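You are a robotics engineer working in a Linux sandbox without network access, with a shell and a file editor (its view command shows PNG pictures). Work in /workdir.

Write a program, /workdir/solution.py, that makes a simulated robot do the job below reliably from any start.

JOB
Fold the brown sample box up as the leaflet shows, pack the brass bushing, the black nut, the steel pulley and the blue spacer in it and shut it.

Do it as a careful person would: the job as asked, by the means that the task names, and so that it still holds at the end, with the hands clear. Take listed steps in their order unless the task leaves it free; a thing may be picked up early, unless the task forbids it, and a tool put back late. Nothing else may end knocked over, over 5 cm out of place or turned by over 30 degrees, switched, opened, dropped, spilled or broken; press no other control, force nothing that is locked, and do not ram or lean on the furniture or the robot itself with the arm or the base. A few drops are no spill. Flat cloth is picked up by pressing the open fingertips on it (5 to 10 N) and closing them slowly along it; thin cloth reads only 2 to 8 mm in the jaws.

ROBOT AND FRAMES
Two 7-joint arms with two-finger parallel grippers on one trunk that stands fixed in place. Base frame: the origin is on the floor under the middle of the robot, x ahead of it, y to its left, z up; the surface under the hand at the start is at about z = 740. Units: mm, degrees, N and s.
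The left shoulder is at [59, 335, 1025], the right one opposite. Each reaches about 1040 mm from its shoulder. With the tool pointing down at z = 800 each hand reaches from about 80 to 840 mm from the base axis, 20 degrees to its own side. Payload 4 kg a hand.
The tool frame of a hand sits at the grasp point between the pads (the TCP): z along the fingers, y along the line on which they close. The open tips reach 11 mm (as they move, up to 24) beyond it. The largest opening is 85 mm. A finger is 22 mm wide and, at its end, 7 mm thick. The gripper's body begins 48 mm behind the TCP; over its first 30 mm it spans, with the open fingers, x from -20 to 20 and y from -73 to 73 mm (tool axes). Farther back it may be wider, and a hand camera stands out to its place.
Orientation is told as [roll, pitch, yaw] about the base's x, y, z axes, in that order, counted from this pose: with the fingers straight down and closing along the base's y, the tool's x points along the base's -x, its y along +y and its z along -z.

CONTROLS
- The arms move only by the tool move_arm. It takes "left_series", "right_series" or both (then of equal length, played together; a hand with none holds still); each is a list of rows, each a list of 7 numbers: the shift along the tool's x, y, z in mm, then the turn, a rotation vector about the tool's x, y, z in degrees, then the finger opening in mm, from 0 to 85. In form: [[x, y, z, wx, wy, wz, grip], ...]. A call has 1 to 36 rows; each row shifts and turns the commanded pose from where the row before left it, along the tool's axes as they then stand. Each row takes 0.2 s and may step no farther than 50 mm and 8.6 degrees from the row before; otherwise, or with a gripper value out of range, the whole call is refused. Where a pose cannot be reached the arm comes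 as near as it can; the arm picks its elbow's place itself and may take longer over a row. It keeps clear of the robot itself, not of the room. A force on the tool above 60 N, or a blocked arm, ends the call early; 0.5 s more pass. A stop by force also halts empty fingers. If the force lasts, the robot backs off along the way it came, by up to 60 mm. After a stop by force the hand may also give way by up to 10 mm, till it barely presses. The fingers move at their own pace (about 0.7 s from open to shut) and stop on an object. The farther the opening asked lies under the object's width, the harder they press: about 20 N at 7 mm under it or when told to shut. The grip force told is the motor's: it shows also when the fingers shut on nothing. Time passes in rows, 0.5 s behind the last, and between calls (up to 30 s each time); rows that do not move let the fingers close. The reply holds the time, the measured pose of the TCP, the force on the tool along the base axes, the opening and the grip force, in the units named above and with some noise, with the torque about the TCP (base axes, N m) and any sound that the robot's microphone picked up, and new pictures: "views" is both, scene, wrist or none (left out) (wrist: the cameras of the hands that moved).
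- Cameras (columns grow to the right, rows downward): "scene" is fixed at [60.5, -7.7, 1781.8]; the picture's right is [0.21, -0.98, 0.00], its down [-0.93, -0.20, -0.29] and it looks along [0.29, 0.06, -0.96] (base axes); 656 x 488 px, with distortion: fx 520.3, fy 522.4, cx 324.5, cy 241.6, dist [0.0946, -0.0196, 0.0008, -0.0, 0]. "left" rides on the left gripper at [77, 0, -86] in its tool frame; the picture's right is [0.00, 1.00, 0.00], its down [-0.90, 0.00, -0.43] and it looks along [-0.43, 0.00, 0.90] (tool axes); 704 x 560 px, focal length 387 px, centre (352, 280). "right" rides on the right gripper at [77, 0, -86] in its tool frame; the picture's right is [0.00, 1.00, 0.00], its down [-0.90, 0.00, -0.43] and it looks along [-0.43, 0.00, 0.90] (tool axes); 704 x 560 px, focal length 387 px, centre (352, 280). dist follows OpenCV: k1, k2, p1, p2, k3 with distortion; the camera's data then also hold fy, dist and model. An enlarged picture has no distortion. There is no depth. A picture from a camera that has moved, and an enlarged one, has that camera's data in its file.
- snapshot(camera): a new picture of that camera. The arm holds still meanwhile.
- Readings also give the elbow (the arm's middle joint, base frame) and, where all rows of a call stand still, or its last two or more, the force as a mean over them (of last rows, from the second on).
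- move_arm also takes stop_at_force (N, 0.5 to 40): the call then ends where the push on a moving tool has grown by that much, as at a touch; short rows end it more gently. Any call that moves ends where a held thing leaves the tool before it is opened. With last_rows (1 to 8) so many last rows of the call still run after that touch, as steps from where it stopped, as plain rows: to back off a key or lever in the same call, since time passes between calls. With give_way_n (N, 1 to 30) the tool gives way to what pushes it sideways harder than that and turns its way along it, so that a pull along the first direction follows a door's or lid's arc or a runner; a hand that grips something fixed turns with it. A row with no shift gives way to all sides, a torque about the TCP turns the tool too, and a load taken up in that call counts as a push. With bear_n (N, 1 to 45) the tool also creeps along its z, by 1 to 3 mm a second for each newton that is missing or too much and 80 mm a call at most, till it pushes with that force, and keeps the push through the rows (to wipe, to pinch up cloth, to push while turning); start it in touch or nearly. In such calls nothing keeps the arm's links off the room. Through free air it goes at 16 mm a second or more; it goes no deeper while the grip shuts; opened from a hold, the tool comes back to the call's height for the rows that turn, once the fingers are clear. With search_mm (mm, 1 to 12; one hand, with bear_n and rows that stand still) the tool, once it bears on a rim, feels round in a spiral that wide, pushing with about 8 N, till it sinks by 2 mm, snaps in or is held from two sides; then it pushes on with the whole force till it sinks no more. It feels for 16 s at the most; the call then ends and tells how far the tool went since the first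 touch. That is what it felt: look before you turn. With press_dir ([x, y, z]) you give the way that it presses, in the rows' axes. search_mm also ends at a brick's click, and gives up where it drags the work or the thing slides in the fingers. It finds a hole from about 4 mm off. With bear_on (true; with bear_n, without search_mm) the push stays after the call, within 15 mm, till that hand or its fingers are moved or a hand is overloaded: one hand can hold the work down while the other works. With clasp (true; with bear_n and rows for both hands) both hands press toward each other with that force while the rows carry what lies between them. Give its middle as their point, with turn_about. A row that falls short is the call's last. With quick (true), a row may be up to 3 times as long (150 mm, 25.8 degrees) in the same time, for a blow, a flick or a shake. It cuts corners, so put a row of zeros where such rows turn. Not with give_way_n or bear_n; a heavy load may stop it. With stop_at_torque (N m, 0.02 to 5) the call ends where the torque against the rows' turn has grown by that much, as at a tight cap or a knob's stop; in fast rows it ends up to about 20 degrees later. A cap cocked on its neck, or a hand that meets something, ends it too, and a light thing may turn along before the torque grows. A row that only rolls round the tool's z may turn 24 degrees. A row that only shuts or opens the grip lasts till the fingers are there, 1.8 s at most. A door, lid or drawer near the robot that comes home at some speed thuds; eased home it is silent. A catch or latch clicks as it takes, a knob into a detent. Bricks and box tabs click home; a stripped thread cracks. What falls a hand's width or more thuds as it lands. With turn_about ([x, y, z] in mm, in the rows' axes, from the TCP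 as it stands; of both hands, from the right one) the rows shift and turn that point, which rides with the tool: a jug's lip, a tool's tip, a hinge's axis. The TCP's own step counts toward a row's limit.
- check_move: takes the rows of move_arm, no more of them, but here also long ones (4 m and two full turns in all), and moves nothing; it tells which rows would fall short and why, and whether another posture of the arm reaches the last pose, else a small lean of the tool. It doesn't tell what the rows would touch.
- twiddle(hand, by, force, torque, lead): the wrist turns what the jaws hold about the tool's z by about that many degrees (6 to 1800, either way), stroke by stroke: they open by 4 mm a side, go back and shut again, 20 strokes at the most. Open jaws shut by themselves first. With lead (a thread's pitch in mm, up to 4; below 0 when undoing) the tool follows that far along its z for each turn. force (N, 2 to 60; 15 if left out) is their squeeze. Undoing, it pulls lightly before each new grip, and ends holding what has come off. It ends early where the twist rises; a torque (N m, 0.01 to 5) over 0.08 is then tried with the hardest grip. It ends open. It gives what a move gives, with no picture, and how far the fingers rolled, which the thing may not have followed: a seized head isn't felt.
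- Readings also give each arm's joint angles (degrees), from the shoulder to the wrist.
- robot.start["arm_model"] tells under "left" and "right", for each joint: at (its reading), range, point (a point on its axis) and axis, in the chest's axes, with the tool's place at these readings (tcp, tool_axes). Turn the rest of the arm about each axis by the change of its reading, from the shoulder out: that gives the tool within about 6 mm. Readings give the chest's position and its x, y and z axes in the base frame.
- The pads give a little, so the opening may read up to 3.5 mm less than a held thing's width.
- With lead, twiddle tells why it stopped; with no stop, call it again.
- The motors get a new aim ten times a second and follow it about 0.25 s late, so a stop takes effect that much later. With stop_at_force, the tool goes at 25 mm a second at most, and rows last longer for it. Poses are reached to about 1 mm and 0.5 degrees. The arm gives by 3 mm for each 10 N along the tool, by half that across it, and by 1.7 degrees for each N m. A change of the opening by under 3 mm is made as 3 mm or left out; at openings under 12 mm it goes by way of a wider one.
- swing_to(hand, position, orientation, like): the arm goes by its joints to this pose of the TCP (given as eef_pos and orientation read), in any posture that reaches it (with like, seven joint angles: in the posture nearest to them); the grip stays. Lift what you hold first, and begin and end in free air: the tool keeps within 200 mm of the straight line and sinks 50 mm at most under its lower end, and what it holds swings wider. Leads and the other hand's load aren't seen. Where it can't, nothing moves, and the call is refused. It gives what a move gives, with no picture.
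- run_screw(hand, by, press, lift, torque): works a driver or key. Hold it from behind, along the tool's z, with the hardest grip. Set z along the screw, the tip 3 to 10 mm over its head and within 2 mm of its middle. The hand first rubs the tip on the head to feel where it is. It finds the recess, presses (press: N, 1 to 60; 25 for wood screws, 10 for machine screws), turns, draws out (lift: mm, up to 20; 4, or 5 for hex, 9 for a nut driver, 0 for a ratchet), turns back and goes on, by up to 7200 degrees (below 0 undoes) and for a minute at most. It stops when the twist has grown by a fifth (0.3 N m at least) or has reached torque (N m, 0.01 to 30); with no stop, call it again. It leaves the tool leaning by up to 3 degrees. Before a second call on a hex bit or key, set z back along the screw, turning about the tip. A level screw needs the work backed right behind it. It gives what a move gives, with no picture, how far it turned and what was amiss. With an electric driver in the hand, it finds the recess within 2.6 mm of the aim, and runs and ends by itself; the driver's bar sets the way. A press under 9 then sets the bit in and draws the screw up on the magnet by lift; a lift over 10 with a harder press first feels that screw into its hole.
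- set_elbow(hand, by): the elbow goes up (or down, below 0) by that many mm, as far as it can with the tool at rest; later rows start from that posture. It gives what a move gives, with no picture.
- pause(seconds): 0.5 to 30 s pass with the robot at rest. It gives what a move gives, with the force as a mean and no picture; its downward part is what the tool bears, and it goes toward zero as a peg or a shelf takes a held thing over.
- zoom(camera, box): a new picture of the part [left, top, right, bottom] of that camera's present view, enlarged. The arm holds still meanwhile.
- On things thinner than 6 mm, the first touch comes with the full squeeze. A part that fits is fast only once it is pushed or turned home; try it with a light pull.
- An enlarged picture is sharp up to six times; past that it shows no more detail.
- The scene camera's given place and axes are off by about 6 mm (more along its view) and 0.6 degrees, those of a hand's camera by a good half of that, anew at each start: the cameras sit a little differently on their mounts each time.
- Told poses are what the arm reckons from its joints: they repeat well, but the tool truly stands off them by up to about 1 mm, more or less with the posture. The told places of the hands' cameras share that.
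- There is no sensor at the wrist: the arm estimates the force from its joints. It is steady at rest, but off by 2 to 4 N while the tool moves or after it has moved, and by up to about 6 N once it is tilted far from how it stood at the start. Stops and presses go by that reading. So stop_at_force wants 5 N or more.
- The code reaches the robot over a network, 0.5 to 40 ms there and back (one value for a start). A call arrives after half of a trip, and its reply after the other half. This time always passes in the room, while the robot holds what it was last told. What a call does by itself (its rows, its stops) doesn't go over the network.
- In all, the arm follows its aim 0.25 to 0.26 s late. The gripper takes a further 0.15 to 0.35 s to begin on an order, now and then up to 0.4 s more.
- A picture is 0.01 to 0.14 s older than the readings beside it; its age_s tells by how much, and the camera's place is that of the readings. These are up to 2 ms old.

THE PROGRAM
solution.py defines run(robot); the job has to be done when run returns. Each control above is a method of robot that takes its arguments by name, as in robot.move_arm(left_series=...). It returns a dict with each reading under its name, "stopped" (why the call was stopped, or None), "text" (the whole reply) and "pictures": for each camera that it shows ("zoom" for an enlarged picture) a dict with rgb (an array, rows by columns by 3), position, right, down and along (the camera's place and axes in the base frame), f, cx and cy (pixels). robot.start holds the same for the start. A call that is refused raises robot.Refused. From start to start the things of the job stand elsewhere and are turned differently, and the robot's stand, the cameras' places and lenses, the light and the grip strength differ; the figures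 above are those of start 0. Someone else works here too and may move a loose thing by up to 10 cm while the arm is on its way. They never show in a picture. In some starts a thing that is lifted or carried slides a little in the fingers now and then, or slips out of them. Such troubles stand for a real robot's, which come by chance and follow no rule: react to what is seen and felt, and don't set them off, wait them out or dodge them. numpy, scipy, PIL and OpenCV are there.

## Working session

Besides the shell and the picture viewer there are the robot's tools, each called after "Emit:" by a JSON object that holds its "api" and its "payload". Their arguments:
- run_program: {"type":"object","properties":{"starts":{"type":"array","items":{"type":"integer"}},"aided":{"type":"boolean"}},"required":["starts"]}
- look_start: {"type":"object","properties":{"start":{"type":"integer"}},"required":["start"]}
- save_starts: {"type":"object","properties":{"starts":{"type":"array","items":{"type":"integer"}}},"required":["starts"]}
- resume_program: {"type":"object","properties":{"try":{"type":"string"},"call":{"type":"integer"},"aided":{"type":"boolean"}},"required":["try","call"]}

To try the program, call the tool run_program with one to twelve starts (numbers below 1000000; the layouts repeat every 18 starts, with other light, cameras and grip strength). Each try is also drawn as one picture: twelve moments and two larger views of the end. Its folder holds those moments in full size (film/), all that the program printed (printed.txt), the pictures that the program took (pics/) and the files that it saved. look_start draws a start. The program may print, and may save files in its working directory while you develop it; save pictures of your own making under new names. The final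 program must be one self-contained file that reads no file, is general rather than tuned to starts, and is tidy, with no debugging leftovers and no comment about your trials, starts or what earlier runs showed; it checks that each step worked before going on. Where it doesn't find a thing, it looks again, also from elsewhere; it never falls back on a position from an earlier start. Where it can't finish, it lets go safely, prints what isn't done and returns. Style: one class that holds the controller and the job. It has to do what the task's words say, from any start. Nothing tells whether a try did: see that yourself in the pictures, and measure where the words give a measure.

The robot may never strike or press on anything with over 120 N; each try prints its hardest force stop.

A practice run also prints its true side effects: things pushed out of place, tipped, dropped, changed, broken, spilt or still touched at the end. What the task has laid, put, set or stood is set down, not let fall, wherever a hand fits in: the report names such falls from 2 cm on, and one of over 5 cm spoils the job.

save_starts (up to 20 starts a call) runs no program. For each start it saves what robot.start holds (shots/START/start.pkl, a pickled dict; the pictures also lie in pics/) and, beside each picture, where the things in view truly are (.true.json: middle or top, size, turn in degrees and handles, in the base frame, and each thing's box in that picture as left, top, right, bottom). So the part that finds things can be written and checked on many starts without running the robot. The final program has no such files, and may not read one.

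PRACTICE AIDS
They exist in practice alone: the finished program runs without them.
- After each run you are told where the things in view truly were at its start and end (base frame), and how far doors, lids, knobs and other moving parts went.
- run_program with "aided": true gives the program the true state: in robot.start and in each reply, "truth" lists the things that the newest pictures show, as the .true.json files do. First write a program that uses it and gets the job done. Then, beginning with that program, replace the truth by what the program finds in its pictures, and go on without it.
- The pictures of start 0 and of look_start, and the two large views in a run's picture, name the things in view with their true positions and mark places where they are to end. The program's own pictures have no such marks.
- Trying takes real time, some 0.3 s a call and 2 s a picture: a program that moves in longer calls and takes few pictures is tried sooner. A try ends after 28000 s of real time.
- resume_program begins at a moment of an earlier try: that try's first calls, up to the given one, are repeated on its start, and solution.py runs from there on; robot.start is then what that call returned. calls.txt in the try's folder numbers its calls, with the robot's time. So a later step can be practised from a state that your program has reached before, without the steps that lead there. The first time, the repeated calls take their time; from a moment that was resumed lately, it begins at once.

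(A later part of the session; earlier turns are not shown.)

Emit:
{"api": "run_program", "payload": {"starts": [27,32,19,22,24,25], "aided": true}}

```text
start 27: the program ran to its end; ended at 1238 s after 535 calls; force stops 0; side effects: none; picture: runs/061_start27/film.png
truly, at the start (base frame, mm): brown sample box middle [495.0, 18.0, 741.0], turned 49.0 degrees; brass bushing middle [448.0, 400.0, 750.0], turned -80.0 degrees; brown sample box inside top [494.0, 19.0, 743.0], turned 49.0 degrees; black nut middle [613.0, 204.0, 748.0], turned 17.0 degrees; steel pulley middle [462.0, -340.0, 749.0], turned 170.0 degrees; blue spacer middle [394.0, -164.0, 749.0], turned 41.0 degrees; brown sample box left front ear middle [503.0, -129.0, 741.0], turned to -0.0 degrees (shut 90.0, open 0.0); brown sample box right back ear middle [489.0, 164.0, 741.0], turned to 0.0 degrees (shut 90.0, open 0.0); brown sample box right lid wing middle [407.0, 221.0, 741.0], turned to 0.0 degrees (shut 90.0, open 0.0); brown sample box wall top middle [592.0, -66.0, 741.0], turned to -0.0 degrees (shut 90.0, open 0.0); brown sample box inner wall middle [612.0, -84.0, 741.0], turned to 0.0 degrees (shut 90.0, open 0.0); brown sample box front wall middle [571.0, -48.0, 741.0], turned to -0.0 degrees (shut 90.0, open 0.0); brown sample box left side middle [426.0, -62.0, 741.0], turned to 0.0 degrees (shut 90.0, open 0.0); brown sample box right side middle [564.0, 98.0, 741.0], turned to -0.0 degrees (shut 90.0, open 0.0); brown sample box back wall middle [419.0, 84.0, 741.0], turned to -0.0 degrees (shut 90.0, open 0.0); brown sample box lid middle [347.0, 147.0, 741.0], turned to -0.0 degrees (shut 90.0, open 0.0)
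truly, at the end (base frame, mm): brown sample box wall top middle [495.0, -119.0, 790.0], turned to 86.7 degrees (shut 90.0, open 0.0); brown sample box lid flap middle [495.0, -111.0, 772.0], turned to 87.6 degrees (shut 90.0, open 0.0); brown sample box front wall middle [495.0, -122.0, 766.0], turned to 89.4 degrees (shut 90.0, open 0.0); brown sample box inner wall middle [495.0, -115.0, 766.0], turned to 92.4 degrees (shut 90.0, open 0.0); brown sample box lid middle [491.0, -38.0, 790.0], turned to 91.9 degrees (shut 90.0, open 0.0); brown sample box left lid wing middle [415.0, -45.0, 772.0], turned to 92.3 degrees (shut 90.0, open 0.0); brown sample box left side middle [410.0, -49.0, 766.0], turned to 89.5 degrees (shut 90.0, open 0.0); brown sample box right lid wing middle [567.0, -38.0, 772.0], turned to 94.6 degrees (shut 90.0, open 0.0); brown sample box right side middle [573.0, -41.0, 766.0], turned to 89.5 degrees (shut 90.0, open 0.0); brown sample box back wall middle [488.0, 32.0, 766.0], turned to 87.3 degrees (shut 90.0, open 0.0); leaflet middle [825.0, 181.0, 873.0], turned -96.0 degrees
truly, parts that move: brown sample box left front ear turns from 90 (shut) to 0 (open) degrees: -0 at the start, -47.5 to 158.1 on the way, 89.6 at the end; brown sample box right back ear turns from 90 (shut) to 0 (open) degrees: 0 at the start, -48.6 to 156.7 on the way, 90.6 at the end; brown sample box right lid wing turns from 90 (shut) to 0 (open) degrees: 0 at the start, 0 to 160.8 on the way, 94.6 at the end; brown sample box wall top turns from 90 (shut) to 0 (open) degrees: -0 at the start, -0 to 97.4 on the way, 86.7 at the end; brown sample box inner wall turns from 90 (shut) to 0 (open) degrees: 0 at the start, -0.7 to 102.6 on the way, 92.4 at the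 end; brown sample box front wall turns from 90 (shut) to 0 (open) degrees: -0 at the start, -0.1 to 90.6 on the way, 89.4 at the end; brown sample box left side turns from 90 (shut) to 0 (open) degrees: 0 at the start, 0 to 151.6 on the way, 89.5 at the end; brown sample box right side turns from 90 (shut) to 0 (open) degrees: -0 at the start, -0 to 152 on the way, 89.5 at the end
-0.4: rw=3  l[19  1 -1] r[ -9 -13  37]
301 lifted 4.3: rw=50  l[12  2  6] r[ -8 -12  36]
306 folded: rw=161  r[ -8 -11  36]
313 seen 0.95 fw:93/95: rw=95  
== folding the near wing @313 t=788
319 press 19.4 tip -1.5:  l[-11   3  39]
324 given 0.2:  l[-9  3 38] r[-16  -4   8]
326 lifted 2.6: lw=40  l[-5  2 36] r[-13  -4   4]
331 folded: lw=157  l[-5  2 36]
338 seen 0.96 nw:93/92: lw=92  
== folding the flap @338 t=859
345 press 24.5 tip -1.9:  r[-10 -12  36]
350 given 0.3:  l[-1 22  6] r[ -9 -12  35]
352 lifted 10.6: flap=62  l[0 6 3] r[ -9 -11  34]
357 folded: flap=140  l[0 5 3] r[ -8 -12  35]
364 seen 0.95 flap:82/82: flap=82  
== lowering the tray @364 t=937
368 confirm 0.83 3.4:  
375 seen 0.98 bw:46/44 lid:-3/-0: flap=81 err[-0.5  0.1 -0.2] 
== packing part 1 of 4 @375 t=960
379   part hing 1.04 [-0.5 -2.5]
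381   part hing 1.0 [ 0. -2.]
384 width 25.6:  
394 down 7.4 w 25.6:  
    dict_values([0.74, 0.21, 0.17, 0.17]) {'brass bushing'}
401 seen 0.98 : err[-0.3 -0.  -0.1] 
== packing part 2 of 4 @401 t=1001
405   part  nut 1.19 [ 2.  -0.5]
407   part  nut 1.19 [ 2.5 -1.5]
410 width 38.7:  
  !415 stopped in row 2 (left hand): the held thing left the tool; the commanded pose is now the 
Interrupted while packing part 2 of 4: the black nut is not in the fingers
424 seen 0.96 : err[-0.4  0.2 -0.1] 
== packing part 2 of 4 @424 t=1038
444   part  nut 1.12 [ 0.  -0.5]
446   part  nut 1.02 [ 0.5 -1.5]
449 width 38.4:  
452 confirm 0.86 1.2:  
455 down 6.7 w 38.4:  
    dict_values([1.0, 0.71, 0.2, 0.18]) {'brass bushing', 'black nut'}
462 seen 0.98 : err[-0.7  0.2 -0. ] 
== packing part 3 of 4 @462 t=1108
466   part lley 1.02 [-0.5  0. ]
468   part lley 0.99 [ 0. -1.]
471 width 43.2:  
476 confirm 0.85 1.0:  
479 down 5.2 w 43.2:  
    dict_values([1.03, 0.76, 0.64, 0.33]) {'steel pulley', 'brass bushing', 'black nut'}
486 seen 0.97 : err[-0.6  0.5 -0.2] 
== packing part 4 of 4 @486 t=1142
490   part acer 1.16 [-1.5 -1.5]
492   part acer 1.19 [ 0.5 -1. ]
495 width 41.3:  
500 confirm 0.87 1.2: lbe=91  
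503 down 6.3 w 40.8:  
    dict_values([1.33, 1.18, 0.84, 0.5]) {'steel pulley', 'brass bushing', 'blue spacer', 'black nut'}
510 seen 0.98 : err[-0.4  0.1 -0. ] 
== shutting the lid @510 t=1176
515 press 5.2 tip -0.8:  r[-1 -2 11]
516 confirm 0.87 0.7:  r[-1 -2 11]
528 pressed [ 0.1  0.6 -0.1]: lid=92 flap=88 bw=90  
535 seen 1.00 lid:89/92 bw:87/nan fs:90/90 ns:90/90: err[-0.3 -0.3 -0.2] 
The box is folded, packed and shut.
== end @535 t=1238
real 1872 cpu 38

start 32: the program ran to its end; ended at 970 s after 407 calls; force stops 0; side effects: none; picture: runs/061_start32/film.png
truly, at the start (base frame, mm): brown sample box middle [499.0, -65.0, 741.0], turned 17.0 degrees; brass bushing middle [579.0, 277.0, 750.0], turned -112.0 degrees; brown sample box inside top [498.0, -63.0, 743.0], turned 17.0 degrees; black nut middle [429.0, 333.0, 748.0], turned -174.0 degrees; steel pulley middle [613.0, -265.0, 749.0], turned -92.0 degrees; blue spacer middle [750.0, -359.0, 749.0], turned 153.0 degrees; brown sample box wall top middle [537.0, -187.0, 741.0], turned to -0.0 degrees (shut 90.0, open 0.0); brown sample box inner wall middle [545.0, -213.0, 741.0], turned to 0.0 degrees (shut 90.0, open 0.0); brown sample box front wall middle [529.0, -161.0, 741.0], turned to -0.0 degrees (shut 90.0, open 0.0); brown sample box left front ear middle [429.0, -194.0, 741.0], turned to -0.0 degrees (shut 90.0, open 0.0); brown sample box right front ear middle [630.0, -131.0, 741.0], turned to -0.0 degrees (shut 90.0, open 0.0); brown sample box right lid wing middle [530.0, 154.0, 741.0], turned to 0.0 degrees (shut 90.0, open 0.0); brown sample box left side middle [398.0, -96.0, 741.0], turned to -0.0 degrees (shut 90.0, open 0.0); brown sample box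 lid middle [440.0, 122.0, 741.0], turned to 0.0 degrees (shut 90.0, open 0.0); brown sample box right back ear middle [569.0, 62.0, 741.0], turned to 0.0 degrees (shut 90.0, open 0.0); brown sample box back wall middle [468.0, 31.0, 741.0], turned to -0.0 degrees (shut 90.0, open 0.0)
truly, at the end (base frame, mm): brown sample box middle [462.0, -44.0, 741.0], turned 0.0 degrees; brass bushing middle [579.0, 344.0, 750.0], turned -111.0 degrees; brown sample box inside top [462.0, -43.0, 743.0], turned 0.0 degrees; black nut middle [427.0, 344.0, 748.0], turned -173.0 degrees; steel pulley middle [662.0, -288.0, 749.0], turned -92.0 degrees; blue spacer middle [750.0, -359.0, 749.0], turned 153.0 degrees; brown sample box inner wall middle [461.0, -138.0, 791.0], turned to 68.2 degrees (shut 90.0, open 0.0); brown sample box wall top middle [461.0, -158.0, 776.0], turned to 41.6 degrees (shut 90.0, open 0.0); brown sample box left front ear middle [409.0, -119.0, 765.0], turned to 87.1 degrees (shut 90.0, open 0.0); brown sample box front wall middle [461.0, -139.0, 757.0], turned to 40.9 degrees (shut 90.0, open 0.0); brown sample box right front ear middle [515.0, -119.0, 767.0], turned to 88.3 degrees (shut 90.0, open 0.0); brown sample box lid flap middle [463.0, 243.0, 742.0], turned to 0.7 degrees (shut 90.0, open 0.0); brown sample box left side middle [380.0, -44.0, 766.0], turned to 90.3 degrees (shut 90.0, open 0.0); brown sample box left lid wing middle [367.0, 155.0, 742.0], turned to 0.3 degrees (shut 90.0, open 0.0); brown sample box lid middle [462.0, 152.0, 742.0], turned to -0.0 degrees (shut 90.0, open 0.0); brown sample box right side middle [544.0, -45.0, 766.0], turned to 87.1 degrees (shut 90.0, open 0.0)
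truly, parts that move: brown sample box wall top turns from 90 (shut) to 0 (open) degrees: -0 at the start, -0 to 73.9 on the way, 41.6 at the end; brown sample box inner wall turns from 90 (shut) to 0 (open) degrees: 0 at the start, -0.7 to 114.9 on the way, 68.2 at the end; brown sample box front wall turns from 90 (shut) to 0 (open) degrees: -0 at the start, -0 to 90.6 on the way, 40.9 at the end; brown sample box left front ear turns from 90 (shut) to 0 (open) degrees: -0 at the start, -55.5 to 156.4 on the way, 87.1 at the end; brown sample box right front ear turns from 90 (shut) to 0 (open) degrees: -0 at the start, -31.8 to 157 on the way, 88.3 at the end; brown sample box right lid wing turns from 90 (shut) to 0 (open) degrees: 0 at the start, 0 to 0.3 on the way, 0.2 at the end; brown sample box left side turns from 90 (shut) to 0 (open) degrees: -0 at the start, -0 to 153.8 on the way, 90.3 at the end; brown sample box lid turns from 90 (shut) to 0 (open) degrees: 0 at the start, -0.2 to 0.9 on the way, -0 at the end
m=21 fw=7 err[ 1.2 -0.2  0. ] 
== locking the front wall @218 t=526
224 press 15.3 tip -1.5:  l[-8  7 26]
225 confirm 0.86 2.3:  l[-8  7 26]
  !230 stopped in row 36 (right hand): the held thing left the tool; the commanded pose is now th
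242 press 10.1 tip -0.9: iw=78 rim=45 fw=49 rs=90 ls=90  l[-5  4 27] r[-5  1 18]
248 seen 0.99 fw:50/50 fs:88/87 ns:91/90: iw=64 rim=42 rs=87 err[ 0.7 -0.1  0.4] 
== locking the front wall @248 t=613
254 press 15.8 tip -1.3:  l[-8  6 27]
255 confirm 0.89 0.3:  l[-8  6 27]
  !261 stopped in row 27 (right hand): the held thing left the tool; the commanded pose is now th
271 press 10.3 tip -1.0: iw=79 rim=44 rs=90  l[-6  4 27] r[-4  1 18]
277 seen 1.00 fw:51/51 fs:88/87 ns:91/90: iw=67 rim=42 fw=51 rs=87 err[ 0.9 -0.5  0.1] 
== locking the front wall @277 t=692
283 press 15.3 tip -1.3:  l[-8  6 27]
284 confirm 0.90 0.3:  l[-8  6 27]
299 press 10.3 tip -1.2: iw=80 rs=90  l[-4  2 25] r[-3 -1 18]
305 seen 0.99 fw:52/52 fs:88/87 ns:91/90: iw=68 rs=87 err[ 1.  -0.1  0.2] 
== locking the front wall @305 t=770
311 press 15.5 tip -1.3:  l[-8  6 28]
312 confirm 0.89 0.3:  l[-8  6 28]
  !318 stopped in row 18 (right hand): the held thing left the tool; the commanded pose is now th
328 press 10.7 tip -1.5: iw=82 rs=90  l[-6  4 27] r[-5 -1 20]
334 seen 0.99 fw:52/52 fs:88/87 ns:91/90: iw=68 rs=87 err[ 0.7 -0.2  0.1] 
== locking the front wall @334 t=849
== setting the black nut aside @334 t=849
337   part  nut 1.14 [ 2.5 -2.5]
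339   part  nut 1.14 [ 1.5 -2. ]
342 width 39.5:  
346 down 3.5 w 39.5:  
349   part  nut 1.14 [ 1.5 -2.5]
353 seen 0.99 : err[ 0.9 -0.1  0.1] 
== sliding the blank @353 t=875
Interrupted while sliding the blank: something is under the hand
366 seen 0.99 : fw=48 err[1.3 0.1 0.2] 
== sliding the blank @366 t=896
371 press 4.3 tip 4.3: iw=80 fw=43 rim=46 rs=90  r[-2  3 16]
378 press 6.1 tip -0.9: iw=82 fw=41 rfe=89 lfe=87 rim=44  l[-4  0 12] r[ 0  3 13]
386 seen 1.00 : iw=68 rim=42 rs=87 err[ 0.9 -0.1  0.4] 
392 press 15.3 tip -1.6:  l[-8  5 27]
393 confirm 0.78 8.4:  l[-8  5 27]
Interrupted while locking the front wall: the box has moved
401 seen 0.99 fw:41/41 fs:88/87 ns:91/90: err[ 1.1 -0.1  0.4] 
Stopped: locking the front wall didn't work. Not done: locking the front wall, folding the back wall, folding the far wing, folding the near wing, folding the flap, lowering the tray, packing part 1 of 4, packing part 2 of 4, packing part 3 of 4, packing part 4 of 4, shutting the lid.
== end @407 t=970
real 1556 cpu 30

start 19: the program ran to its end; ended at 865 s after 360 calls; force stops 0; side effects: none; picture: runs/061_start19/film.png
truly, at the start (base frame, mm): brown sample box middle [494.0, 105.0, 741.0], turned -177.0 degrees; brass bushing middle [532.0, 311.0, 750.0], turned -109.0 degrees; brown sample box inside top [494.0, 104.0, 743.0], turned -177.0 degrees; black nut middle [417.0, 313.0, 748.0], turned -1.0 degrees; steel pulley middle [374.0, -336.0, 749.0], turned -69.0 degrees; blue spacer middle [512.0, -312.0, 749.0], turned 151.0 degrees; brown sample box lid flap middle [508.0, -181.0, 741.0], turned to 0.0 degrees (shut 90.0, open 0.0); brown sample box lid middle [504.0, -91.0, 741.0], turned to 0.0 degrees (shut 90.0, open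 0.0); brown sample box inner wall middle [487.0, 260.0, 741.0], turned to 0.0 degrees (shut 90.0, open 0.0); brown sample box wall top middle [488.0, 233.0, 741.0], turned to -0.0 degrees (shut 90.0, open 0.0); brown sample box right lid wing middle [408.0, -98.0, 741.0], turned to 0.0 degrees (shut 90.0, open 0.0); brown sample box left lid wing middle [599.0, -89.0, 741.0], turned to 0.0 degrees (shut 90.0, open 0.0); brown sample box front wall middle [489.0, 206.0, 741.0], turned to -0.0 degrees (shut 90.0, open 0.0); brown sample box left front ear middle [594.0, 213.0, 741.0], turned to -0.0 degrees (shut 90.0, open 0.0); brown sample box right front ear middle [384.0, 203.0, 741.0], turned to -0.0 degrees (shut 90.0, open 0.0); brown sample box back wall middle [499.0, 5.0, 741.0], turned to -0.0 degrees (shut 90.0, open 0.0)
truly, at the end (base frame, mm): brown sample box middle [447.0, 41.0, 741.0], turned -180.0 degrees; brass bushing middle [533.0, 348.0, 750.0], turned -108.0 degrees; brown sample box inside top [447.0, 39.0, 743.0], turned -180.0 degrees; black nut middle [413.0, 340.0, 748.0], turned -1.0 degrees; steel pulley middle [374.0, -336.0, 749.0], turned -69.0 degrees; blue spacer middle [512.0, -345.0, 749.0], turned 152.0 degrees; brown sample box inner wall middle [446.0, 128.0, 795.0], turned to 72.9 degrees (shut 90.0, open 0.0); brown sample box wall top middle [446.0, 149.0, 782.0], turned to 33.0 degrees (shut 90.0, open 0.0); brown sample box right front ear middle [393.0, 112.0, 766.0], turned to 92.4 degrees (shut 90.0, open 0.0); brown sample box front wall middle [446.0, 133.0, 760.0], turned to 49.6 degrees (shut 90.0, open 0.0); brown sample box left front ear middle [499.0, 114.0, 766.0], turned to 91.7 degrees (shut 90.0, open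 0.0); brown sample box lid flap middle [449.0, -246.0, 742.0], turned to 0.1 degrees (shut 90.0, open 0.0); brown sample box right side middle [365.0, 40.0, 766.0], turned to 88.7 degrees (shut 90.0, open 0.0); brown sample box right lid wing middle [353.0, -159.0, 742.0], turned to 0.1 degrees (shut 90.0, open 0.0); brown sample box lid middle [448.0, -155.0, 742.0], turned to -0.1 degrees (shut 90.0, open 0.0); brown sample box left side middle [529.0, 42.0, 766.0], turned to 88.8 degrees (shut 90.0, open 0.0)
truly, parts that move: brown sample box lid flap turns from 90 (shut) to 0 (open) degrees: 0 at the start, 0 to 0.2 on the way, 0.1 at the end; brown sample box lid turns from 90 (shut) to 0 (open) degrees: 0 at the start, -0.1 to 0 on the way, -0.1 at the end; brown sample box inner wall turns from 90 (shut) to 0 (open) degrees: 0 at the start, -0.7 to 122.2 on the way, 72.9 at the end; brown sample box wall top turns from 90 (shut) to 0 (open) degrees: -0 at the start, -0 to 59.1 on the way, 33 at the end; brown sample box right lid wing turns from 90 (shut) to 0 (open) degrees: 0 at the start, 0 to 0.2 on the way, 0.1 at the end; brown sample box left lid wing turns from 90 (shut) to 0 (open) degrees: 0 at the start, 0 to 0.3 on the way, 0.2 at the end; brown sample box front wall turns from 90 (shut) to 0 (open) degrees: -0 at the start, -0 to 90.6 on the way, 49.6 at the end; brown sample box left front ear turns from 90 (shut) to 0 (open) degrees: -0 at the start, -45.4 to 155.3 on the way, 91.7 at the end
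an fs:84/83 ns:84/84: rs=84 ls=83 err[-0.4  0.5 -0. ] 
== folding the front ears @170 t=362
176 press 12.0 tip -1.7: lbe=93 rbe=93  r[-5 -5 22]
195 seen 0.99 ffe:93/92 nfe:95/93 fs:82/82 ns:85/84: rfe=93 lfe=92 ls=82 err[-0.   0.4 -0.3] 
== bending the front wall @195 t=432
201 press 10.1 tip -1.7:  r[-4 -4 21]
206 squeeze 5.3:  l[0 6 6] r[-4 -3 20]
216 seen 0.99 fw:0/0 rim:24/19: rim=19 err[-0.1  0.4 -0.2] 
== locking the front wall @216 t=491
222 press 14.7 tip -1.8:  r[-6 -6 26]
223 confirm 0.73 5.9:  r[-6 -6 26]
Interrupted while locking the front wall: the box has moved
231 seen 0.99 fw:1/0 fs:82/82 ns:85/84: err[-0.1  0.5 -0.2] 
== locking the front wall @231 t=523
237 press 14.7 tip -1.7:  r[-7 -5 26]
  !243 stopped in row 36 (left hand): the held thing left the tool; the commanded pose is now the
  !248 stopped in row 12 (left hand): the held thing left the tool; the commanded pose is now the
257 press 9.2 tip -1.6: iw=87 rim=37 fw=48 ls=90 rs=90  l[-3  0 17] r[-5 -3 26]
263 seen 0.99 fw:48/47 fs:89/89 ns:89/89: iw=70 rim=33 err[-0.3  0.7  0.1] 
== locking the front wall @263 t=610
269 press 15.3 tip -1.7:  r[-5 -4 28]
270 confirm 0.84 0.4:  r[-5 -4 28]
  !275 stopped in row 15 (left hand): the held thing left the tool; the commanded pose is now the
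  !279 stopped in row 13 (left hand): the held thing left the tool; the commanded pose is now the
288 press 10.1 tip -1.5: iw=88 rim=36  l[-2  0 18] r[-3 -4 26]
294 seen 0.99 fw:49/48 fs:89/89 ns:89/89: iw=72 rim=33 err[-0.4  0.4  0.1] 
== locking the front wall @294 t=693
300 press 14.4 tip -1.5:  r[-6 -6 27]
  !309 stopped in row 13 (left hand): the held thing left the tool; the commanded pose is now the
318 press 9.6 tip -1.5: iw=87 rim=36 fw=50  l[-4  1 19] r[-4 -4 24]
324 seen 0.99 fw:51/50 fs:89/89 ns:89/89: iw=72 rim=33 err[-0.6  0.5 -0.1] 
== locking the front wall @324 t=774
330 press 15.3 tip -1.4:  r[-6 -7 27]
331 confirm 0.84 0.8:  r[-6 -7 27]
  !339 stopped in row 11 (left hand): the held thing left the tool; the commanded pose is now the
348 press 10.0 tip -1.6: iw=87 rim=36  l[-3  0 18] r[-4 -3 24]
354 seen 0.99 fw:50/50 fs:89/89 ns:89/89: iw=73 rim=33 err[-0.2  0.7 -0.1] 
Stopped: locking the front wall didn't work. Not done: locking the front wall, folding the back wall, folding the far wing, folding the near wing, folding the flap, lowering the tray, packing part 1 of 4, packing part 2 of 4, packing part 3 of 4, packing part 4 of 4, shutting the lid.
== end @360 t=865
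real 1433 cpu 25

start 22: the program ran to its end; ended at 1113 s after 457 calls; force stops 0; side effects: none; picture: runs/061_start22/film.png
truly, at the start (base frame, mm): brown sample box middle [392.0, 86.0, 741.0], turned -158.0 degrees; brass bushing middle [513.0, 325.0, 750.0], turned -24.0 degrees; brown sample box inside top [392.0, 85.0, 743.0], turned -158.0 degrees; black nut middle [653.0, 337.0, 748.0], turned -118.0 degrees; steel pulley middle [331.0, -243.0, 749.0], turned 119.0 degrees; blue spacer middle [578.0, -343.0, 749.0], turned -118.0 degrees; brown sample box lid flap middle [500.0, -180.0, 741.0], turned to 0.0 degrees (shut 90.0, open 0.0); brown sample box lid middle [466.0, -96.0, 741.0], turned to 0.0 degrees (shut 90.0, open 0.0); brown sample box left lid wing middle [555.0, -63.0, 741.0], turned to 0.0 degrees (shut 90.0, open 0.0); brown sample box right lid wing middle [378.0, -134.0, 741.0], turned to 0.0 degrees (shut 90.0, open 0.0); leaflet middle [710.0, 13.0, 873.0], turned -94.0 degrees; brown sample box back wall middle [430.0, -7.0, 741.0], turned to -0.0 degrees (shut 90.0, open 0.0); brown sample box left front ear middle [451.0, 221.0, 741.0], turned to -0.0 degrees (shut 90.0, open 0.0); brown sample box left back ear middle [527.0, 33.0, 741.0], turned to 0.0 degrees (shut 90.0, open 0.0); brown sample box front wall middle [354.0, 180.0, 741.0], turned to -0.0 degrees (shut 90.0, open 0.0); brown sample box wall top middle [343.0, 205.0, 741.0], turned to -0.0 degrees (shut 90.0, open 0.0)
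truly, at the end (base frame, mm): brown sample box wall top middle [391.0, 113.0, 790.0], turned to 86.3 degrees (shut 90.0, open 0.0); brown sample box lid flap middle [391.0, 105.0, 772.0], turned to 87.7 degrees (shut 90.0, open 0.0); brown sample box front wall middle [391.0, 116.0, 766.0], turned to 89.4 degrees (shut 90.0, open 0.0); brown sample box inner wall middle [391.0, 109.0, 766.0], turned to 92.8 degrees (shut 90.0, open 0.0); brown sample box lid middle [393.0, 32.0, 791.0], turned to 91.8 degrees (shut 90.0, open 0.0); brown sample box right lid wing middle [316.0, 34.0, 772.0], turned to 92.2 degrees (shut 90.0, open 0.0); brown sample box right side middle [311.0, 38.0, 766.0], turned to 90.4 degrees (shut 90.0, open 0.0); brown sample box left lid wing middle [469.0, 37.0, 772.0], turned to 93.8 degrees (shut 90.0, open 0.0); brown sample box left side middle [474.0, 41.0, 766.0], turned to 89.5 degrees (shut 90.0, open 0.0); brown sample box back wall middle [394.0, -38.0, 766.0], turned to 87.4 degrees (shut 90.0, open 0.0); blue hose plug middle [358.0, -549.0, 748.0], turned 180.0 degrees; black hose plug middle [314.0, -549.0, 748.0], turned 180.0 degrees; green hose plug middle [402.0, -549.0, 748.0], turned 180.0 degrees; red hose plug middle [270.0, -549.0, 748.0], turned 180.0 degrees; leaflet middle [710.0, 13.0, 873.0], turned -94.0 degrees
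truly, parts that move: brown sample box lid flap turns from 90 (shut) to 0 (open) degrees: 0 at the start, 0 to 142.2 on the way, 87.7 at the end; brown sample box lid turns from 90 (shut) to 0 (open) degrees: 0 at the start, -0.2 to 92.1 on the way, 91.8 at the end; brown sample box left lid wing turns from 90 (shut) to 0 (open) degrees: 0 at the start, 0 to 159.3 on the way, 93.8 at the end; brown sample box right lid wing turns from 90 (shut) to 0 (open) degrees: 0 at the start, 0 to 156.7 on the way, 92.2 at the end; brown sample box back wall turns from 90 (shut) to 0 (open) degrees: -0 at the start, -1 to 91.1 on the way, 87.4 at the end; brown sample box left front ear turns from 90 (shut) to 0 (open) degrees: -0 at the start, -48 to 156.5 on the way, 89.6 at the end; brown sample box left back ear turns from 90 (shut) to 0 (open) degrees: 0 at the start, -47.9 to 157.6 on the way, 90 at the end; brown sample box front wall turns from 90 (shut) to 0 (open) degrees: -0 at the start, -0 to 90.6 on the way, 89.4 at the end
r[-5 -8 30]
235 lifted 6.3: bw=43  l[-3 14  9] r[-5 -8 29]
240 folded: bw=91 rbe=105 lbe=104 lid=2  l[-2 11  2] r[-5 -8 27]
247 seen 0.97 bw:43/nan: lid=-0  
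== folding the far wing @247 t=648
253 press 20.3 tip -1.2: bw=42 rbe=94 lbe=92  l[-6 12 38]
258 given 0.1:  l[-6 12 38] r[16 -1 -1]
260 lifted 3.1: lw=47  l[-6 11 38] r[12 -2  4]
265 folded: lw=159  l[-6 10 37] r[ 2 -1  4]
272 seen 0.98 fw:95/94: lw=94  
== folding the near wing @272 t=722
277 press 16.5 tip -1.3:  r[-8 -3 38]
278 confirm 0.89 0.9:  r[-8 -3 38]
282 given -0.1:  l[-15   4   6] r[-7 -3 37]
284 lifted 0.8: rw=40  l[-14   4   5] r[-4 -2 35]
289 folded: rw=157  l[0 1 5] r[-4 -2 36]
296 seen 0.96 nw:93/92: rw=92  
== folding the flap @296 t=794
302 press 21.9 tip -1.3:  l[-9 13 37]
307 given -0.2:  l[-8 13 37] r[  0 -26   9]
309 lifted 10.1: flap=62  l[-8 13 37] r[ 0 -6  3]
314 folded: flap=142  l[-8 12 36] r[ 1 -6  4]
321 seen 0.93 flap:81/84: flap=84  
== lowering the tray @321 t=874
325 confirm 0.90 1.5:  
332 seen 0.87 bw:47/nan lid:-4/-0: flap=80 err[-0.1 -1.1 -0.2] 
332 seen 0.87 bw:47/nan lid:-4/-0: err[-0.1 -1.  -0.2] 
332 seen 0.39 bw:86/nan lid:10/-0: err[  1.1 -76.4  -0.2] 
== packing part 1 of 4 @332 t=898
336   part hing 1.02 [ 0. -3.]
338   part hing 0.96 [ 0.5 -2.5]
341 width 25.5:  
349 down 7.8 w 25.5:  
    dict_values([0.77, 0.23, 0.2, 0.18]) {'brass bushing'}
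356 seen 0.94 : err[-0.2 -1.1 -0.1] 
== packing part 2 of 4 @356 t=933
360   part  nut 1.2 [-0.5 -3. ]
362   part  nut 1.19 [ 0.  -2.5]
365 width 40.0:  
373 down 6.4 w 40.0:  
    dict_values([1.05, 0.9, 0.25, 0.25]) {'brass bushing', 'black nut'}
380 seen 0.95 : err[ 0.1 -1.1  0.3] 
== packing part 3 of 4 @380 t=969
384   part lley 1.46 [-0.5  1. ]
386   part lley 1.44 [0. 0.]
389 width 44.0:  
399 down 6.1 w 44.0:  
    dict_values([1.28, 1.02, 0.77, 0.21]) {'brass bushing', 'black nut', 'steel pulley'}
406 seen 0.96 : err[ 0.4 -0.8  0.2] 
== packing part 4 of 4 @406 t=1010
410   part acer 1.25 [-0.5 -1. ]
412   part acer 1.22 [ 0.  -0.5]
415 width 42.0:  
422 confirm 1.00 2.1: rbe=90  
425 down 6.2 w 42.0:  
    dict_values([1.35, 1.18, 1.02, 0.55]) {'brass bushing', 'blue spacer', 'black nut', 'steel pulley'}
432 seen 0.97 : err[ 0.7 -0.8  0.1] 
== shutting the lid @432 t=1048
437 press 5.2 tip -0.6:  l[-1  3 12]
450 pressed [ 0.3 -0.4  0.2]: lid=92 flap=88 bw=90  
457 seen 0.98 lid:89/92 bw:87/nan fs:89/nan ns:92/90: err[-0.1 -0.4  0.3] 
The box is folded, packed and shut.
== end @457 t=1113
real 1742 cpu 29

start 24: the program ran to its end; ended at 1162 s after 516 calls; force stops 0; side effects: none; picture: runs/061_start24/film.png
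truly, at the start (base frame, mm): brown sample box middle [369.0, 33.0, 741.0], turned 159.0 degrees; brass bushing middle [355.0, 335.0, 750.0], turned 171.0 degrees; brown sample box inside top [369.0, 31.0, 743.0], turned 159.0 degrees; black nut middle [504.0, 312.0, 748.0], turned -43.0 degrees; steel pulley middle [564.0, -93.0, 749.0], turned 99.0 degrees; blue spacer middle [462.0, -271.0, 749.0], turned 175.0 degrees; brown sample box left back ear middle [431.0, -99.0, 741.0], turned to 0.0 degrees (shut 90.0, open 0.0); brown sample box left lid wing middle [386.0, -188.0, 741.0], turned to 0.0 degrees (shut 90.0, open 0.0); brown sample box left side middle [468.0, -6.0, 741.0], turned to -0.0 degrees (shut 90.0, open 0.0); brown sample box inner wall middle [425.0, 177.0, 741.0], turned to 0.0 degrees (shut 90.0, open 0.0); brown sample box wall top middle [416.0, 152.0, 741.0], turned to -0.0 degrees (shut 90.0, open 0.0); brown sample box front wall middle [406.0, 126.0, 741.0], turned to -0.0 degrees (shut 90.0, open 0.0); brown sample box back wall middle [333.0, -61.0, 741.0], turned to -0.0 degrees (shut 90.0, open 0.0); brown sample box lid middle [298.0, -151.0, 741.0], turned to 0.0 degrees (shut 90.0, open 0.0); leaflet middle [734.0, 22.0, 873.0], turned -89.0 degrees; brown sample box left front ear middle [505.0, 90.0, 741.0], turned to -0.0 degrees (shut 90.0, open 0.0)
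truly, at the end (base frame, mm): brown sample box wall top middle [441.0, 103.0, 790.0], turned to 87.0 degrees (shut 90.0, open 0.0); brown sample box lid flap middle [441.0, 95.0, 772.0], turned to 87.6 degrees (shut 90.0, open 0.0); brown sample box front wall middle [441.0, 107.0, 766.0], turned to 89.4 degrees (shut 90.0, open 0.0); brown sample box inner wall middle [441.0, 99.0, 766.0], turned to 92.2 degrees (shut 90.0, open 0.0); brown sample box lid middle [441.0, 23.0, 790.0], turned to 91.9 degrees (shut 90.0, open 0.0); brown sample box right lid wing middle [365.0, 26.0, 772.0], turned to 92.4 degrees (shut 90.0, open 0.0); brown sample box right side middle [359.0, 30.0, 766.0], turned to 89.5 degrees (shut 90.0, open 0.0); brown sample box left lid wing middle [516.0, 25.0, 772.0], turned to 95.2 degrees (shut 90.0, open 0.0); brown sample box left side middle [522.0, 29.0, 766.0], turned to 90.2 degrees (shut 90.0, open 0.0); brown sample box back wall middle [440.0, -48.0, 766.0], turned to 87.3 degrees (shut 90.0, open 0.0); leaflet middle [734.0, 22.0, 873.0], turned -89.0 degrees; green hose plug middle [402.0, -599.0, 748.0], turned -180.0 degrees; blue hose plug middle [358.0, -599.0, 748.0], turned -180.0 degrees
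truly, parts that move: brown sample box left back ear turns from 90 (shut) to 0 (open) degrees: 0 at the start, -61.3 to 156.9 on the way, 89.7 at the end; brown sample box left lid wing turns from 90 (shut) to 0 (open) degrees: 0 at the start, 0 to 161.8 on the way, 95.2 at the end; brown sample box left side turns from 90 (shut) to 0 (open) degrees: -0 at the start, -0 to 155.6 on the way, 90.2 at the end; brown sample box inner wall turns from 90 (shut) to 0 (open) degrees: 0 at the start, -0.8 to 100.4 on the way, 92.2 at the end; brown sample box wall top turns from 90 (shut) to 0 (open) degrees: -0 at the start, -0 to 98.6 on the way, 87 at the end; brown sample box front wall turns from 90 (shut) to 0 (open) degrees: -0 at the start, -0.1 to 90.6 on the way, 89.4 at the end; brown sample box back wall turns from 90 (shut) to 0 (open) degrees: -0 at the start, -0.1 to 91.3 on the way, 87.3 at the end; brown sample box lid turns from 90 (shut) to 0 (open) degrees: 0 at the start, -0.1 to 92.2 on the way, 91.9 at the end
-0.8 -0. ] 
== folding the back wall @276 t=632
282 press 15.6 tip -1.1:  r[-4 -8 33]
287 given -1.1:  l[ 0 24  7] r[ -3 -10  32]
290 lifted 6.4: bw=44  l[ 0 11  7] r[ -3 -11  32]
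295 folded: bw=91 lbe=111 rbe=111 lid=2  l[-3  8  3] r[ -3 -11  31]
302 seen 0.96 bw:43/nan: lid=-0  
== folding the far wing @302 t=715
309 press 24.0 tip -1.9: bw=43 rbe=94 lbe=91  l[-10  11  38]
314 given 0.6: lw=2  l[-10  11  38] r[19  0  3]
316 lifted 4.8: lw=50  l[-10  10  37] r[11 -2  8]
321 folded: lw=162  l[-9 10 37] r[ 0 -1  6]
328 seen 0.97 fw:95/95: lw=95  
== folding the near wing @328 t=786
334 press 18.9 tip -1.1:  r[-8 -5 42]
339 given -0.1:  l[-18   2   7] r[-8 -4 43]
341 lifted 1.5: rw=41  l[-13   2   4] r[-5 -3 41]
346 folded: rw=157  r[-5 -3 42]
353 seen 0.96 nw:93/92: rw=92  
== folding the flap @353 t=857
360 press 24.4 tip -1.9:  l[-10  12  36]
365 given 1.3:  l[-9 12 36] r[  2 -20   6]
367 lifted 14.1: flap=66  l[-9 11 36] r[ 1 -5  4]
372 folded: flap=140  l[-8 11 35] r[-1 -6  7]
379 seen 0.97 flap:81/82: flap=82  
== lowering the tray @379 t=935
390 seen 0.99 bw:47/nan lid:-4/0: flap=79 err[ 0.9 -0.8 -0. ] 
== packing part 1 of 4 @390 t=958
394   part hing 0.96 [ 1.5 -1.5]
396   part hing 0.96 [ 2.  -2.5]
399 width 25.6:  
407 down 7.3 w 25.6:  
    dict_values([0.77, 0.19, 0.17, 0.16]) {'brass bushing'}
414 seen 0.99 : err[ 0.6 -0.8  0.1] 
== packing part 2 of 4 @414 t=991
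418   part  nut 1.14 [ 1. -2.]
420   part  nut 1.06 [ 1.5 -3. ]
423 width 38.4:  
431 down 6.3 w 38.4:  
    dict_values([0.99, 0.79, 0.24, 0.23]) {'brass bushing', 'black nut'}
438 seen 0.99 : err[ 0.8 -0.5  0. ] 
== packing part 3 of 4 @438 t=1023
442   part lley 1.4 [1.  1.5]
444   part lley 1.48 [0.  0.5]
447 width 43.3:  
457 down 5.5 w 43.3:  
    dict_values([1.33, 0.99, 0.78, 0.17]) {'steel pulley', 'brass bushing', 'black nut'}
464 seen 0.98 : err[ 0.6 -0.4 -0. ] 
== packing part 4 of 4 @464 t=1060
468   part acer 1.15 [-0.5  1.5]
470   part acer 1.2 [0. 2.]
473 width 41.6:  
480 confirm 1.00 2.1: rbe=90  
483 down 6.4 w 41.6:  
    dict_values([1.35, 1.23, 1.02, 0.48]) {'steel pulley', 'brass bushing', 'blue spacer', 'black nut'}
490 seen 0.99 : err[ 0.8 -0.4  0. ] 
== shutting the lid @490 t=1098
496 press 6.8 tip -1.2:  l[-3  1 12]
497 confirm 0.87 1.0:  l[-3  1 12]
509 pressed [ 0.2 -0.3  0.4]: lid=92 flap=88 bw=90  r[-2 -2  4]
516 seen 1.00 lid:89/92 bw:87/nan fs:90/nan ns:90/90: err[ 0.6 -0.3 -0.1] 
The box is folded, packed and shut.
== end @516 t=1162
real 1781 cpu 31

start 25: the program ran to its end; ended at 1540 s after 687 calls; force stops 0; side effects: none; picture: runs/061_start25/film.png
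truly, at the start (base frame, mm): brown sample box middle [492.0, 53.0, 741.0], turned 176.0 degrees; brass bushing middle [339.0, 261.0, 750.0], turned -23.0 degrees; brown sample box inside top [492.0, 51.0, 743.0], turned 176.0 degrees; black nut middle [549.0, 292.0, 748.0], turned 130.0 degrees; steel pulley middle [474.0, -336.0, 749.0], turned 35.0 degrees; blue spacer middle [635.0, -339.0, 749.0], turned 59.0 degrees; brown sample box lid flap middle [470.0, -233.0, 741.0], turned to 0.0 degrees (shut 90.0, open 0.0); brown sample box lid middle [477.0, -143.0, 741.0], turned to 0.0 degrees (shut 90.0, open 0.0); brown sample box left lid wing middle [572.0, -153.0, 741.0], turned to 0.0 degrees (shut 90.0, open 0.0); brown sample box inner wall middle [504.0, 208.0, 741.0], turned to 0.0 degrees (shut 90.0, open 0.0); brown sample box wall top middle [502.0, 181.0, 741.0], turned to -0.0 degrees (shut 90.0, open 0.0); brown sample box front wall middle [500.0, 154.0, 741.0], turned to -0.0 degrees (shut 90.0, open 0.0); brown sample box right lid wing middle [382.0, -138.0, 741.0], turned to 0.0 degrees (shut 90.0, open 0.0); brown sample box back wall middle [484.0, -47.0, 741.0], turned to -0.0 degrees (shut 90.0, open 0.0); brown sample box right front ear middle [395.0, 163.0, 741.0], turned to -0.0 degrees (shut 90.0, open 0.0); brown sample box left back ear middle [590.0, -55.0, 741.0], turned to 0.0 degrees (shut 90.0, open 0.0)
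truly, at the end (base frame, mm): brown sample box middle [429.0, 38.0, 741.0], turned -177.0 degrees; brown sample box wall top middle [425.0, 111.0, 790.0], turned to 86.8 degrees (shut 90.0, open 0.0); brown sample box lid flap middle [425.0, 103.0, 773.0], turned to 88.2 degrees (shut 90.0, open 0.0); brown sample box front wall middle [425.0, 115.0, 766.0], turned to 89.4 degrees (shut 90.0, open 0.0); brown sample box inner wall middle [425.0, 107.0, 766.0], turned to 92.4 degrees (shut 90.0, open 0.0); brown sample box lid middle [430.0, 31.0, 791.0], turned to 91.3 degrees (shut 90.0, open 0.0); brown sample box right lid wing middle [354.0, 30.0, 773.0], turned to 92.8 degrees (shut 90.0, open 0.0); brown sample box right side middle [348.0, 33.0, 766.0], turned to 90.2 degrees (shut 90.0, open 0.0); brown sample box left lid wing middle [505.0, 39.0, 773.0], turned to 93.9 degrees (shut 90.0, open 0.0); brown sample box left side middle [511.0, 43.0, 766.0], turned to 89.5 degrees (shut 90.0, open 0.0); brown sample box back wall middle [434.0, -40.0, 766.0], turned to 87.4 degrees (shut 90.0, open 0.0); leaflet middle [754.0, 33.0, 873.0], turned -78.0 degrees
truly, parts that move: brown sample box lid flap turns from 90 (shut) to 0 (open) degrees: 0 at the start, 0 to 139.3 on the way, 88.2 at the end; brown sample box lid turns from 90 (shut) to 0 (open) degrees: 0 at the start, -0.2 to 92 on the way, 91.3 at the end; brown sample box left lid wing turns from 90 (shut) to 0 (open) degrees: 0 at the start, 0 to 159.6 on the way, 93.9 at the end; brown sample box inner wall turns from 90 (shut) to 0 (open) degrees: 0 at the start, -0.6 to 100.7 on the way, 92.4 at the end; brown sample box wall top turns from 90 (shut) to 0 (open) degrees: -0 at the start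, -0 to 97.8 on the way, 86.8 at the end; brown sample box front wall turns from 90 (shut) to 0 (open) degrees: -0 at the start, -0.1 to 90.6 on the way, 89.4 at the end; brown sample box right lid wing turns from 90 (shut) to 0 (open) degrees: 0 at the start, 0 to 157.9 on the way, 92.8 at the end; brown sample box back wall turns from 90 (shut) to 0 (open) degrees: -0 at the start, -0.2 to 91.1 on the way, 87.4 at the end
: rw=93  
== folding the flap @463 t=1132
470 press 23.0 tip -0.8:  l[-9 13 38]
475 given 0.1:  l[-9 12 37] r[ -2 -23   5]
477 lifted 5.3: flap=52  l[-8 12 37] r[  0 -15   9]
482 folded: flap=139  l[-8 11 36]
489 seen 0.98 flap:80/82: flap=82  
== lowering the tray @489 t=1210
493 confirm 0.95 1.7:  
500 seen 0.99 bw:46/nan lid:-2/-0: flap=79 err[ 0.3 -0.4  0.1] 
== packing part 1 of 4 @500 t=1233
504   part hing 0.94 [ 5.  -0.5]
506   part hing 1.04 [1. 0.]
509 width 25.1:  
517 down 7.8 w 25.1:  
    dict_values([0.77, 0.2, 0.18, 0.11]) {'brass bushing'}
524 seen 0.99 : err[ 0.2 -0.3  0.2] 
== packing part 2 of 4 @524 t=1266
528   part  nut 1.14 [ 1.  -1.5]
530   part  nut 1.09 [ 0.  -2.5]
533 width 38.4:  
541 down 6.3 w 38.4:  
    dict_values([1.04, 0.83, 0.26, 0.26]) {'black nut', 'brass bushing'}
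548 seen 0.99 : err[ 0.3 -0.6 -0.3] 
== packing part 3 of 4 @548 t=1298
552   part lley 1.48 [-0.5  0.5]
554   part lley 1.45 [ 0.  -0.5]
557 width 43.7:  
567 down 5.7 w 43.7:  
    dict_values([1.33, 0.94, 0.64, 0.28]) {'black nut', 'steel pulley', 'brass bushing'}
574 seen 1.00 : err[ 0.4 -0.5 -0.3] 
== packing part 4 of 4 @574 t=1336
578   part acer 1.25 [-1.   0.5]
580   part acer 1.11 [ -7.  -20.5]
Interrupted while packing part 4 of 4: it has moved
588 seen 0.99 : err[ 0.2 -0.6 -0.3] 
== packing part 4 of 4 @588 t=1356
592   part acer 1.18 [0.5 0. ]
Interrupted while packing part 4 of 4: it has moved
600 seen 0.98 : err[ 0.4 -0.7 -0.3] 
== packing part 4 of 4 @600 t=1374
604   part acer 1.2 [1.  0.5]
606   part acer 1.21 [0. 1.]
609 width 42.2:  
  !610 stopped in row 2 (right hand): the held thing left the tool; the commanded pose is now the
  !611 stopped in row 1 (right hand): the held thing left the tool; the commanded pose is now the
Interrupted while packing part 4 of 4: the blue spacer is not in the fingers
620 seen 0.99 : err[ 0.2 -0.7 -0.3] 
== packing part 4 of 4 @620 t=1404
640   part acer 1.22 [0. 0.]
642   part acer 1.19 [0.5 0.5]
645 width 41.0:  
652 confirm 1.00 0.9: rbe=91  
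655 down 6.1 w 41.0:  
    dict_values([1.33, 1.22, 0.96, 0.5]) {'black nut', 'steel pulley', 'blue spacer', 'brass bushing'}
662 seen 0.99 : err[ 0.4 -0.5 -0.3] 
== shutting the lid @662 t=1478
667 press 5.2 tip -0.3:  l[-2  1 11]
668 confirm 0.82 2.7:  l[-2  1 11]
680 pressed [ 0.7 -0.7  0.2]: lid=92 flap=88 bw=90  
687 seen 0.99 lid:89/91 bw:87/nan fs:89/nan ns:91/90: err[-0.2  0.   0.1] 
The box is folded, packed and shut.
== end @687 t=1540
real 2396 cpu 53
```

```bash
cd /workdir; for s in 32 19 27 22 24 25; do echo "--- $s"; awk '/== folding the front ears/{p=1} /== folding the back wall/{p=0} /== locking/{n++} p&&n<3' runs/061_start$s/printed.txt | grep -v "^==\|press 1[0-9].* tip -[0-9.]*:  [lr]\[[^]]*\]$" | sed 's/; the commanded pose.*//; s/stopped in//' | cut -c1-130; done
```

```text
--- 32
157 press 11.6 tip -1.5: lbe=95 rbe=93  l[-5  4 20]
176 seen 0.99 ffe:91/92 nfe:93/92 fs:82/82 ns:86/86: lfe=92 rfe=92 err[ 0.9 -0.4  0.2] 
187 squeeze 4.7:  l[-5  4 20] r[-1 -6  5]
197 seen 0.99 fw:0/0 rim:14/18: rim=18 err[ 0.9 -0.1  0.2] 
204 confirm 0.99 1.7:  l[-7  5 20]
208 squeeze 6.7:  l[-6  5 19] r[-1 -3  5]
218 seen 0.99 fw:8/7 rim:17/21: rim=21 fw=7 err[ 1.2 -0.2  0. ] 
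225 confirm 0.86 2.3:  l[-8  7 26]
  !230  row 36 (right hand): the held thing left the tool
242 press 10.1 tip -0.9: iw=78 rim=45 fw=49 rs=90 ls=90  l[-5  4 27] r[-5  1 18]
248 seen 0.99 fw:50/50 fs:88/87 ns:91/90: iw=64 rim=42 rs=87 err[ 0.7 -0.1  0.4] 
255 confirm 0.89 0.3:  l[-8  6 27]
  !261  row 27 (right hand): the held thing left the tool
271 press 10.3 tip -1.0: iw=79 rim=44 rs=90  l[-6  4 27] r[-4  1 18]
277 seen 1.00 fw:51/51 fs:88/87 ns:91/90: iw=67 rim=42 fw=51 rs=87 err[ 0.9 -0.5  0.1] 
--- 19
176 press 12.0 tip -1.7: lbe=93 rbe=93  r[-5 -5 22]
195 seen 0.99 ffe:93/92 nfe:95/93 fs:82/82 ns:85/84: rfe=93 lfe=92 ls=82 err[-0.   0.4 -0.3] 
206 squeeze 5.3:  l[0 6 6] r[-4 -3 20]
216 seen 0.99 fw:0/0 rim:24/19: rim=19 err[-0.1  0.4 -0.2] 
223 confirm 0.73 5.9:  r[-6 -6 26]
Interrupted while locking the front wall: the box has moved
231 seen 0.99 fw:1/0 fs:82/82 ns:85/84: err[-0.1  0.5 -0.2] 
  !243  row 36 (left hand): the held thing left the tool
  !248  row 12 (left hand): the held thing left the tool
257 press 9.2 tip -1.6: iw=87 rim=37 fw=48 ls=90 rs=90  l[-3  0 17] r[-5 -3 26]
263 seen 0.99 fw:48/47 fs:89/89 ns:89/89: iw=70 rim=33 err[-0.3  0.7  0.1] 
--- 27
192 press 11.1 tip -1.3: rbe=92 rs=83  l[-5  5 20]
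211 seen 1.00 ffe:95/92 nfe:98/93 fs:85/nan ns:84/84: lfe=93 rfe=92 err[ 0.  -0.2 -0.3] 
222 squeeze 4.4:  l[-4  2 20] r[ 2 -6  2]
232 seen 1.00 fw:-0/0 rim:22/18: rim=18 err[-0.2 -0.2  0.2] 
239 confirm 0.74 4.8:  l[-7  7 29]
  !248  heard: click, click
255 press 10.4 tip -1.9: rim=86 iw=93 fw=90 lfe=90 rfe=90 ls=89 rs=89  l[-4  3 26] r[-4 -1 17]
261 seen 1.00 fw:90/89 fs:90/89 ns:90/89: err[-0.2 -0.2 -0. ] 
--- 22
134 press 8.7 tip -0.7: rbe=95 lbe=93  r[-2 -6 18]
153 seen 0.99 ffe:90/92 nfe:98/93 fs:85/84 ns:87/86: rfe=93 lfe=92 err[ 0.5 -0.1  0. ] 
164 squeeze 4.8:  l[1 9 6] r[-4 -5 22]
174 seen 0.98 fw:2/0 rim:18/19: rim=19 err[ 0.3 -0.4  0. ] 
181 confirm 0.79 4.2:  r[-6 -6 29]
  !190  heard: click, click
197 press 9.8 tip -1.7: rim=86 iw=93 fw=90 rfe=90 lfe=90 rs=91 ls=89  l[-4  2 16] r[-4 -2 27]
203 seen 0.99 fw:89/89 fs:90/89 ns:91/91: err[ 0.4 -0.4 -0.1] 
--- 24
205 press 11.1 tip -0.9: lbe=92 rbe=95  r[-5 -6 22]
224 seen 0.99 ffe:93/92 nfe:96/92 fs:86/86 ns:86/86: rfe=92 lfe=92 rs=86 ls=86 err[ 0.9 -0.5  0.2] 
235 squeeze 4.0:  l[0 8 4] r[-4 -6 22]
245 seen 0.98 fw:2/0 rim:15/18: rim=18 err[ 0.8 -0.4 -0. ] 
252 confirm 0.82 3.5:  r[-6 -6 29]
  !261  row 9 (left hand): the held thing left the tool
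270 press 10.5 tip -2.1: rim=87 iw=92 fw=90 rfe=90 lfe=90 ls=91 rs=90  l[-4  0 17] r[-4 -5 28]
276 seen 0.98 fw:90/89 fs:91/91 ns:90/90: err[ 0.6 -0.8 -0. ] 
--- 25
314 press 11.2 tip -1.3: rbe=96 lbe=93  r[-4 -5 21]
333 seen 0.99 ffe:92/92 nfe:100/93 fs:85/85 ns:87/87: rfe=93 lfe=92 ls=85 err[ 0.5 -0.1 -0.2] 
344 squeeze 5.6:  l[0 7 6] r[-2 -3 18]
354 seen 0.97 fw:2/0 rim:15/20: rim=20 err[ 0.6 -0.2 -0.1] 
361 confirm 0.85 2.8:  r[-6 -6 26]
  !366  row 36 (left hand): the held thing left the tool
  !368  row 4 (left hand): the held thing left the tool
  !370  heard: click, click
  !372  row 8 (left hand): the held thing left the tool
381 press 9.8 tip -1.5: rim=86 iw=93 fw=90 rfe=90 lfe=90 ls=90 rs=90  l[-2  1 16] r[-4 -3 27]
387 seen 0.99 fw:89/89 fs:90/90 ns:91/90: err[ 0.1 -0.2 -0.4] 
```

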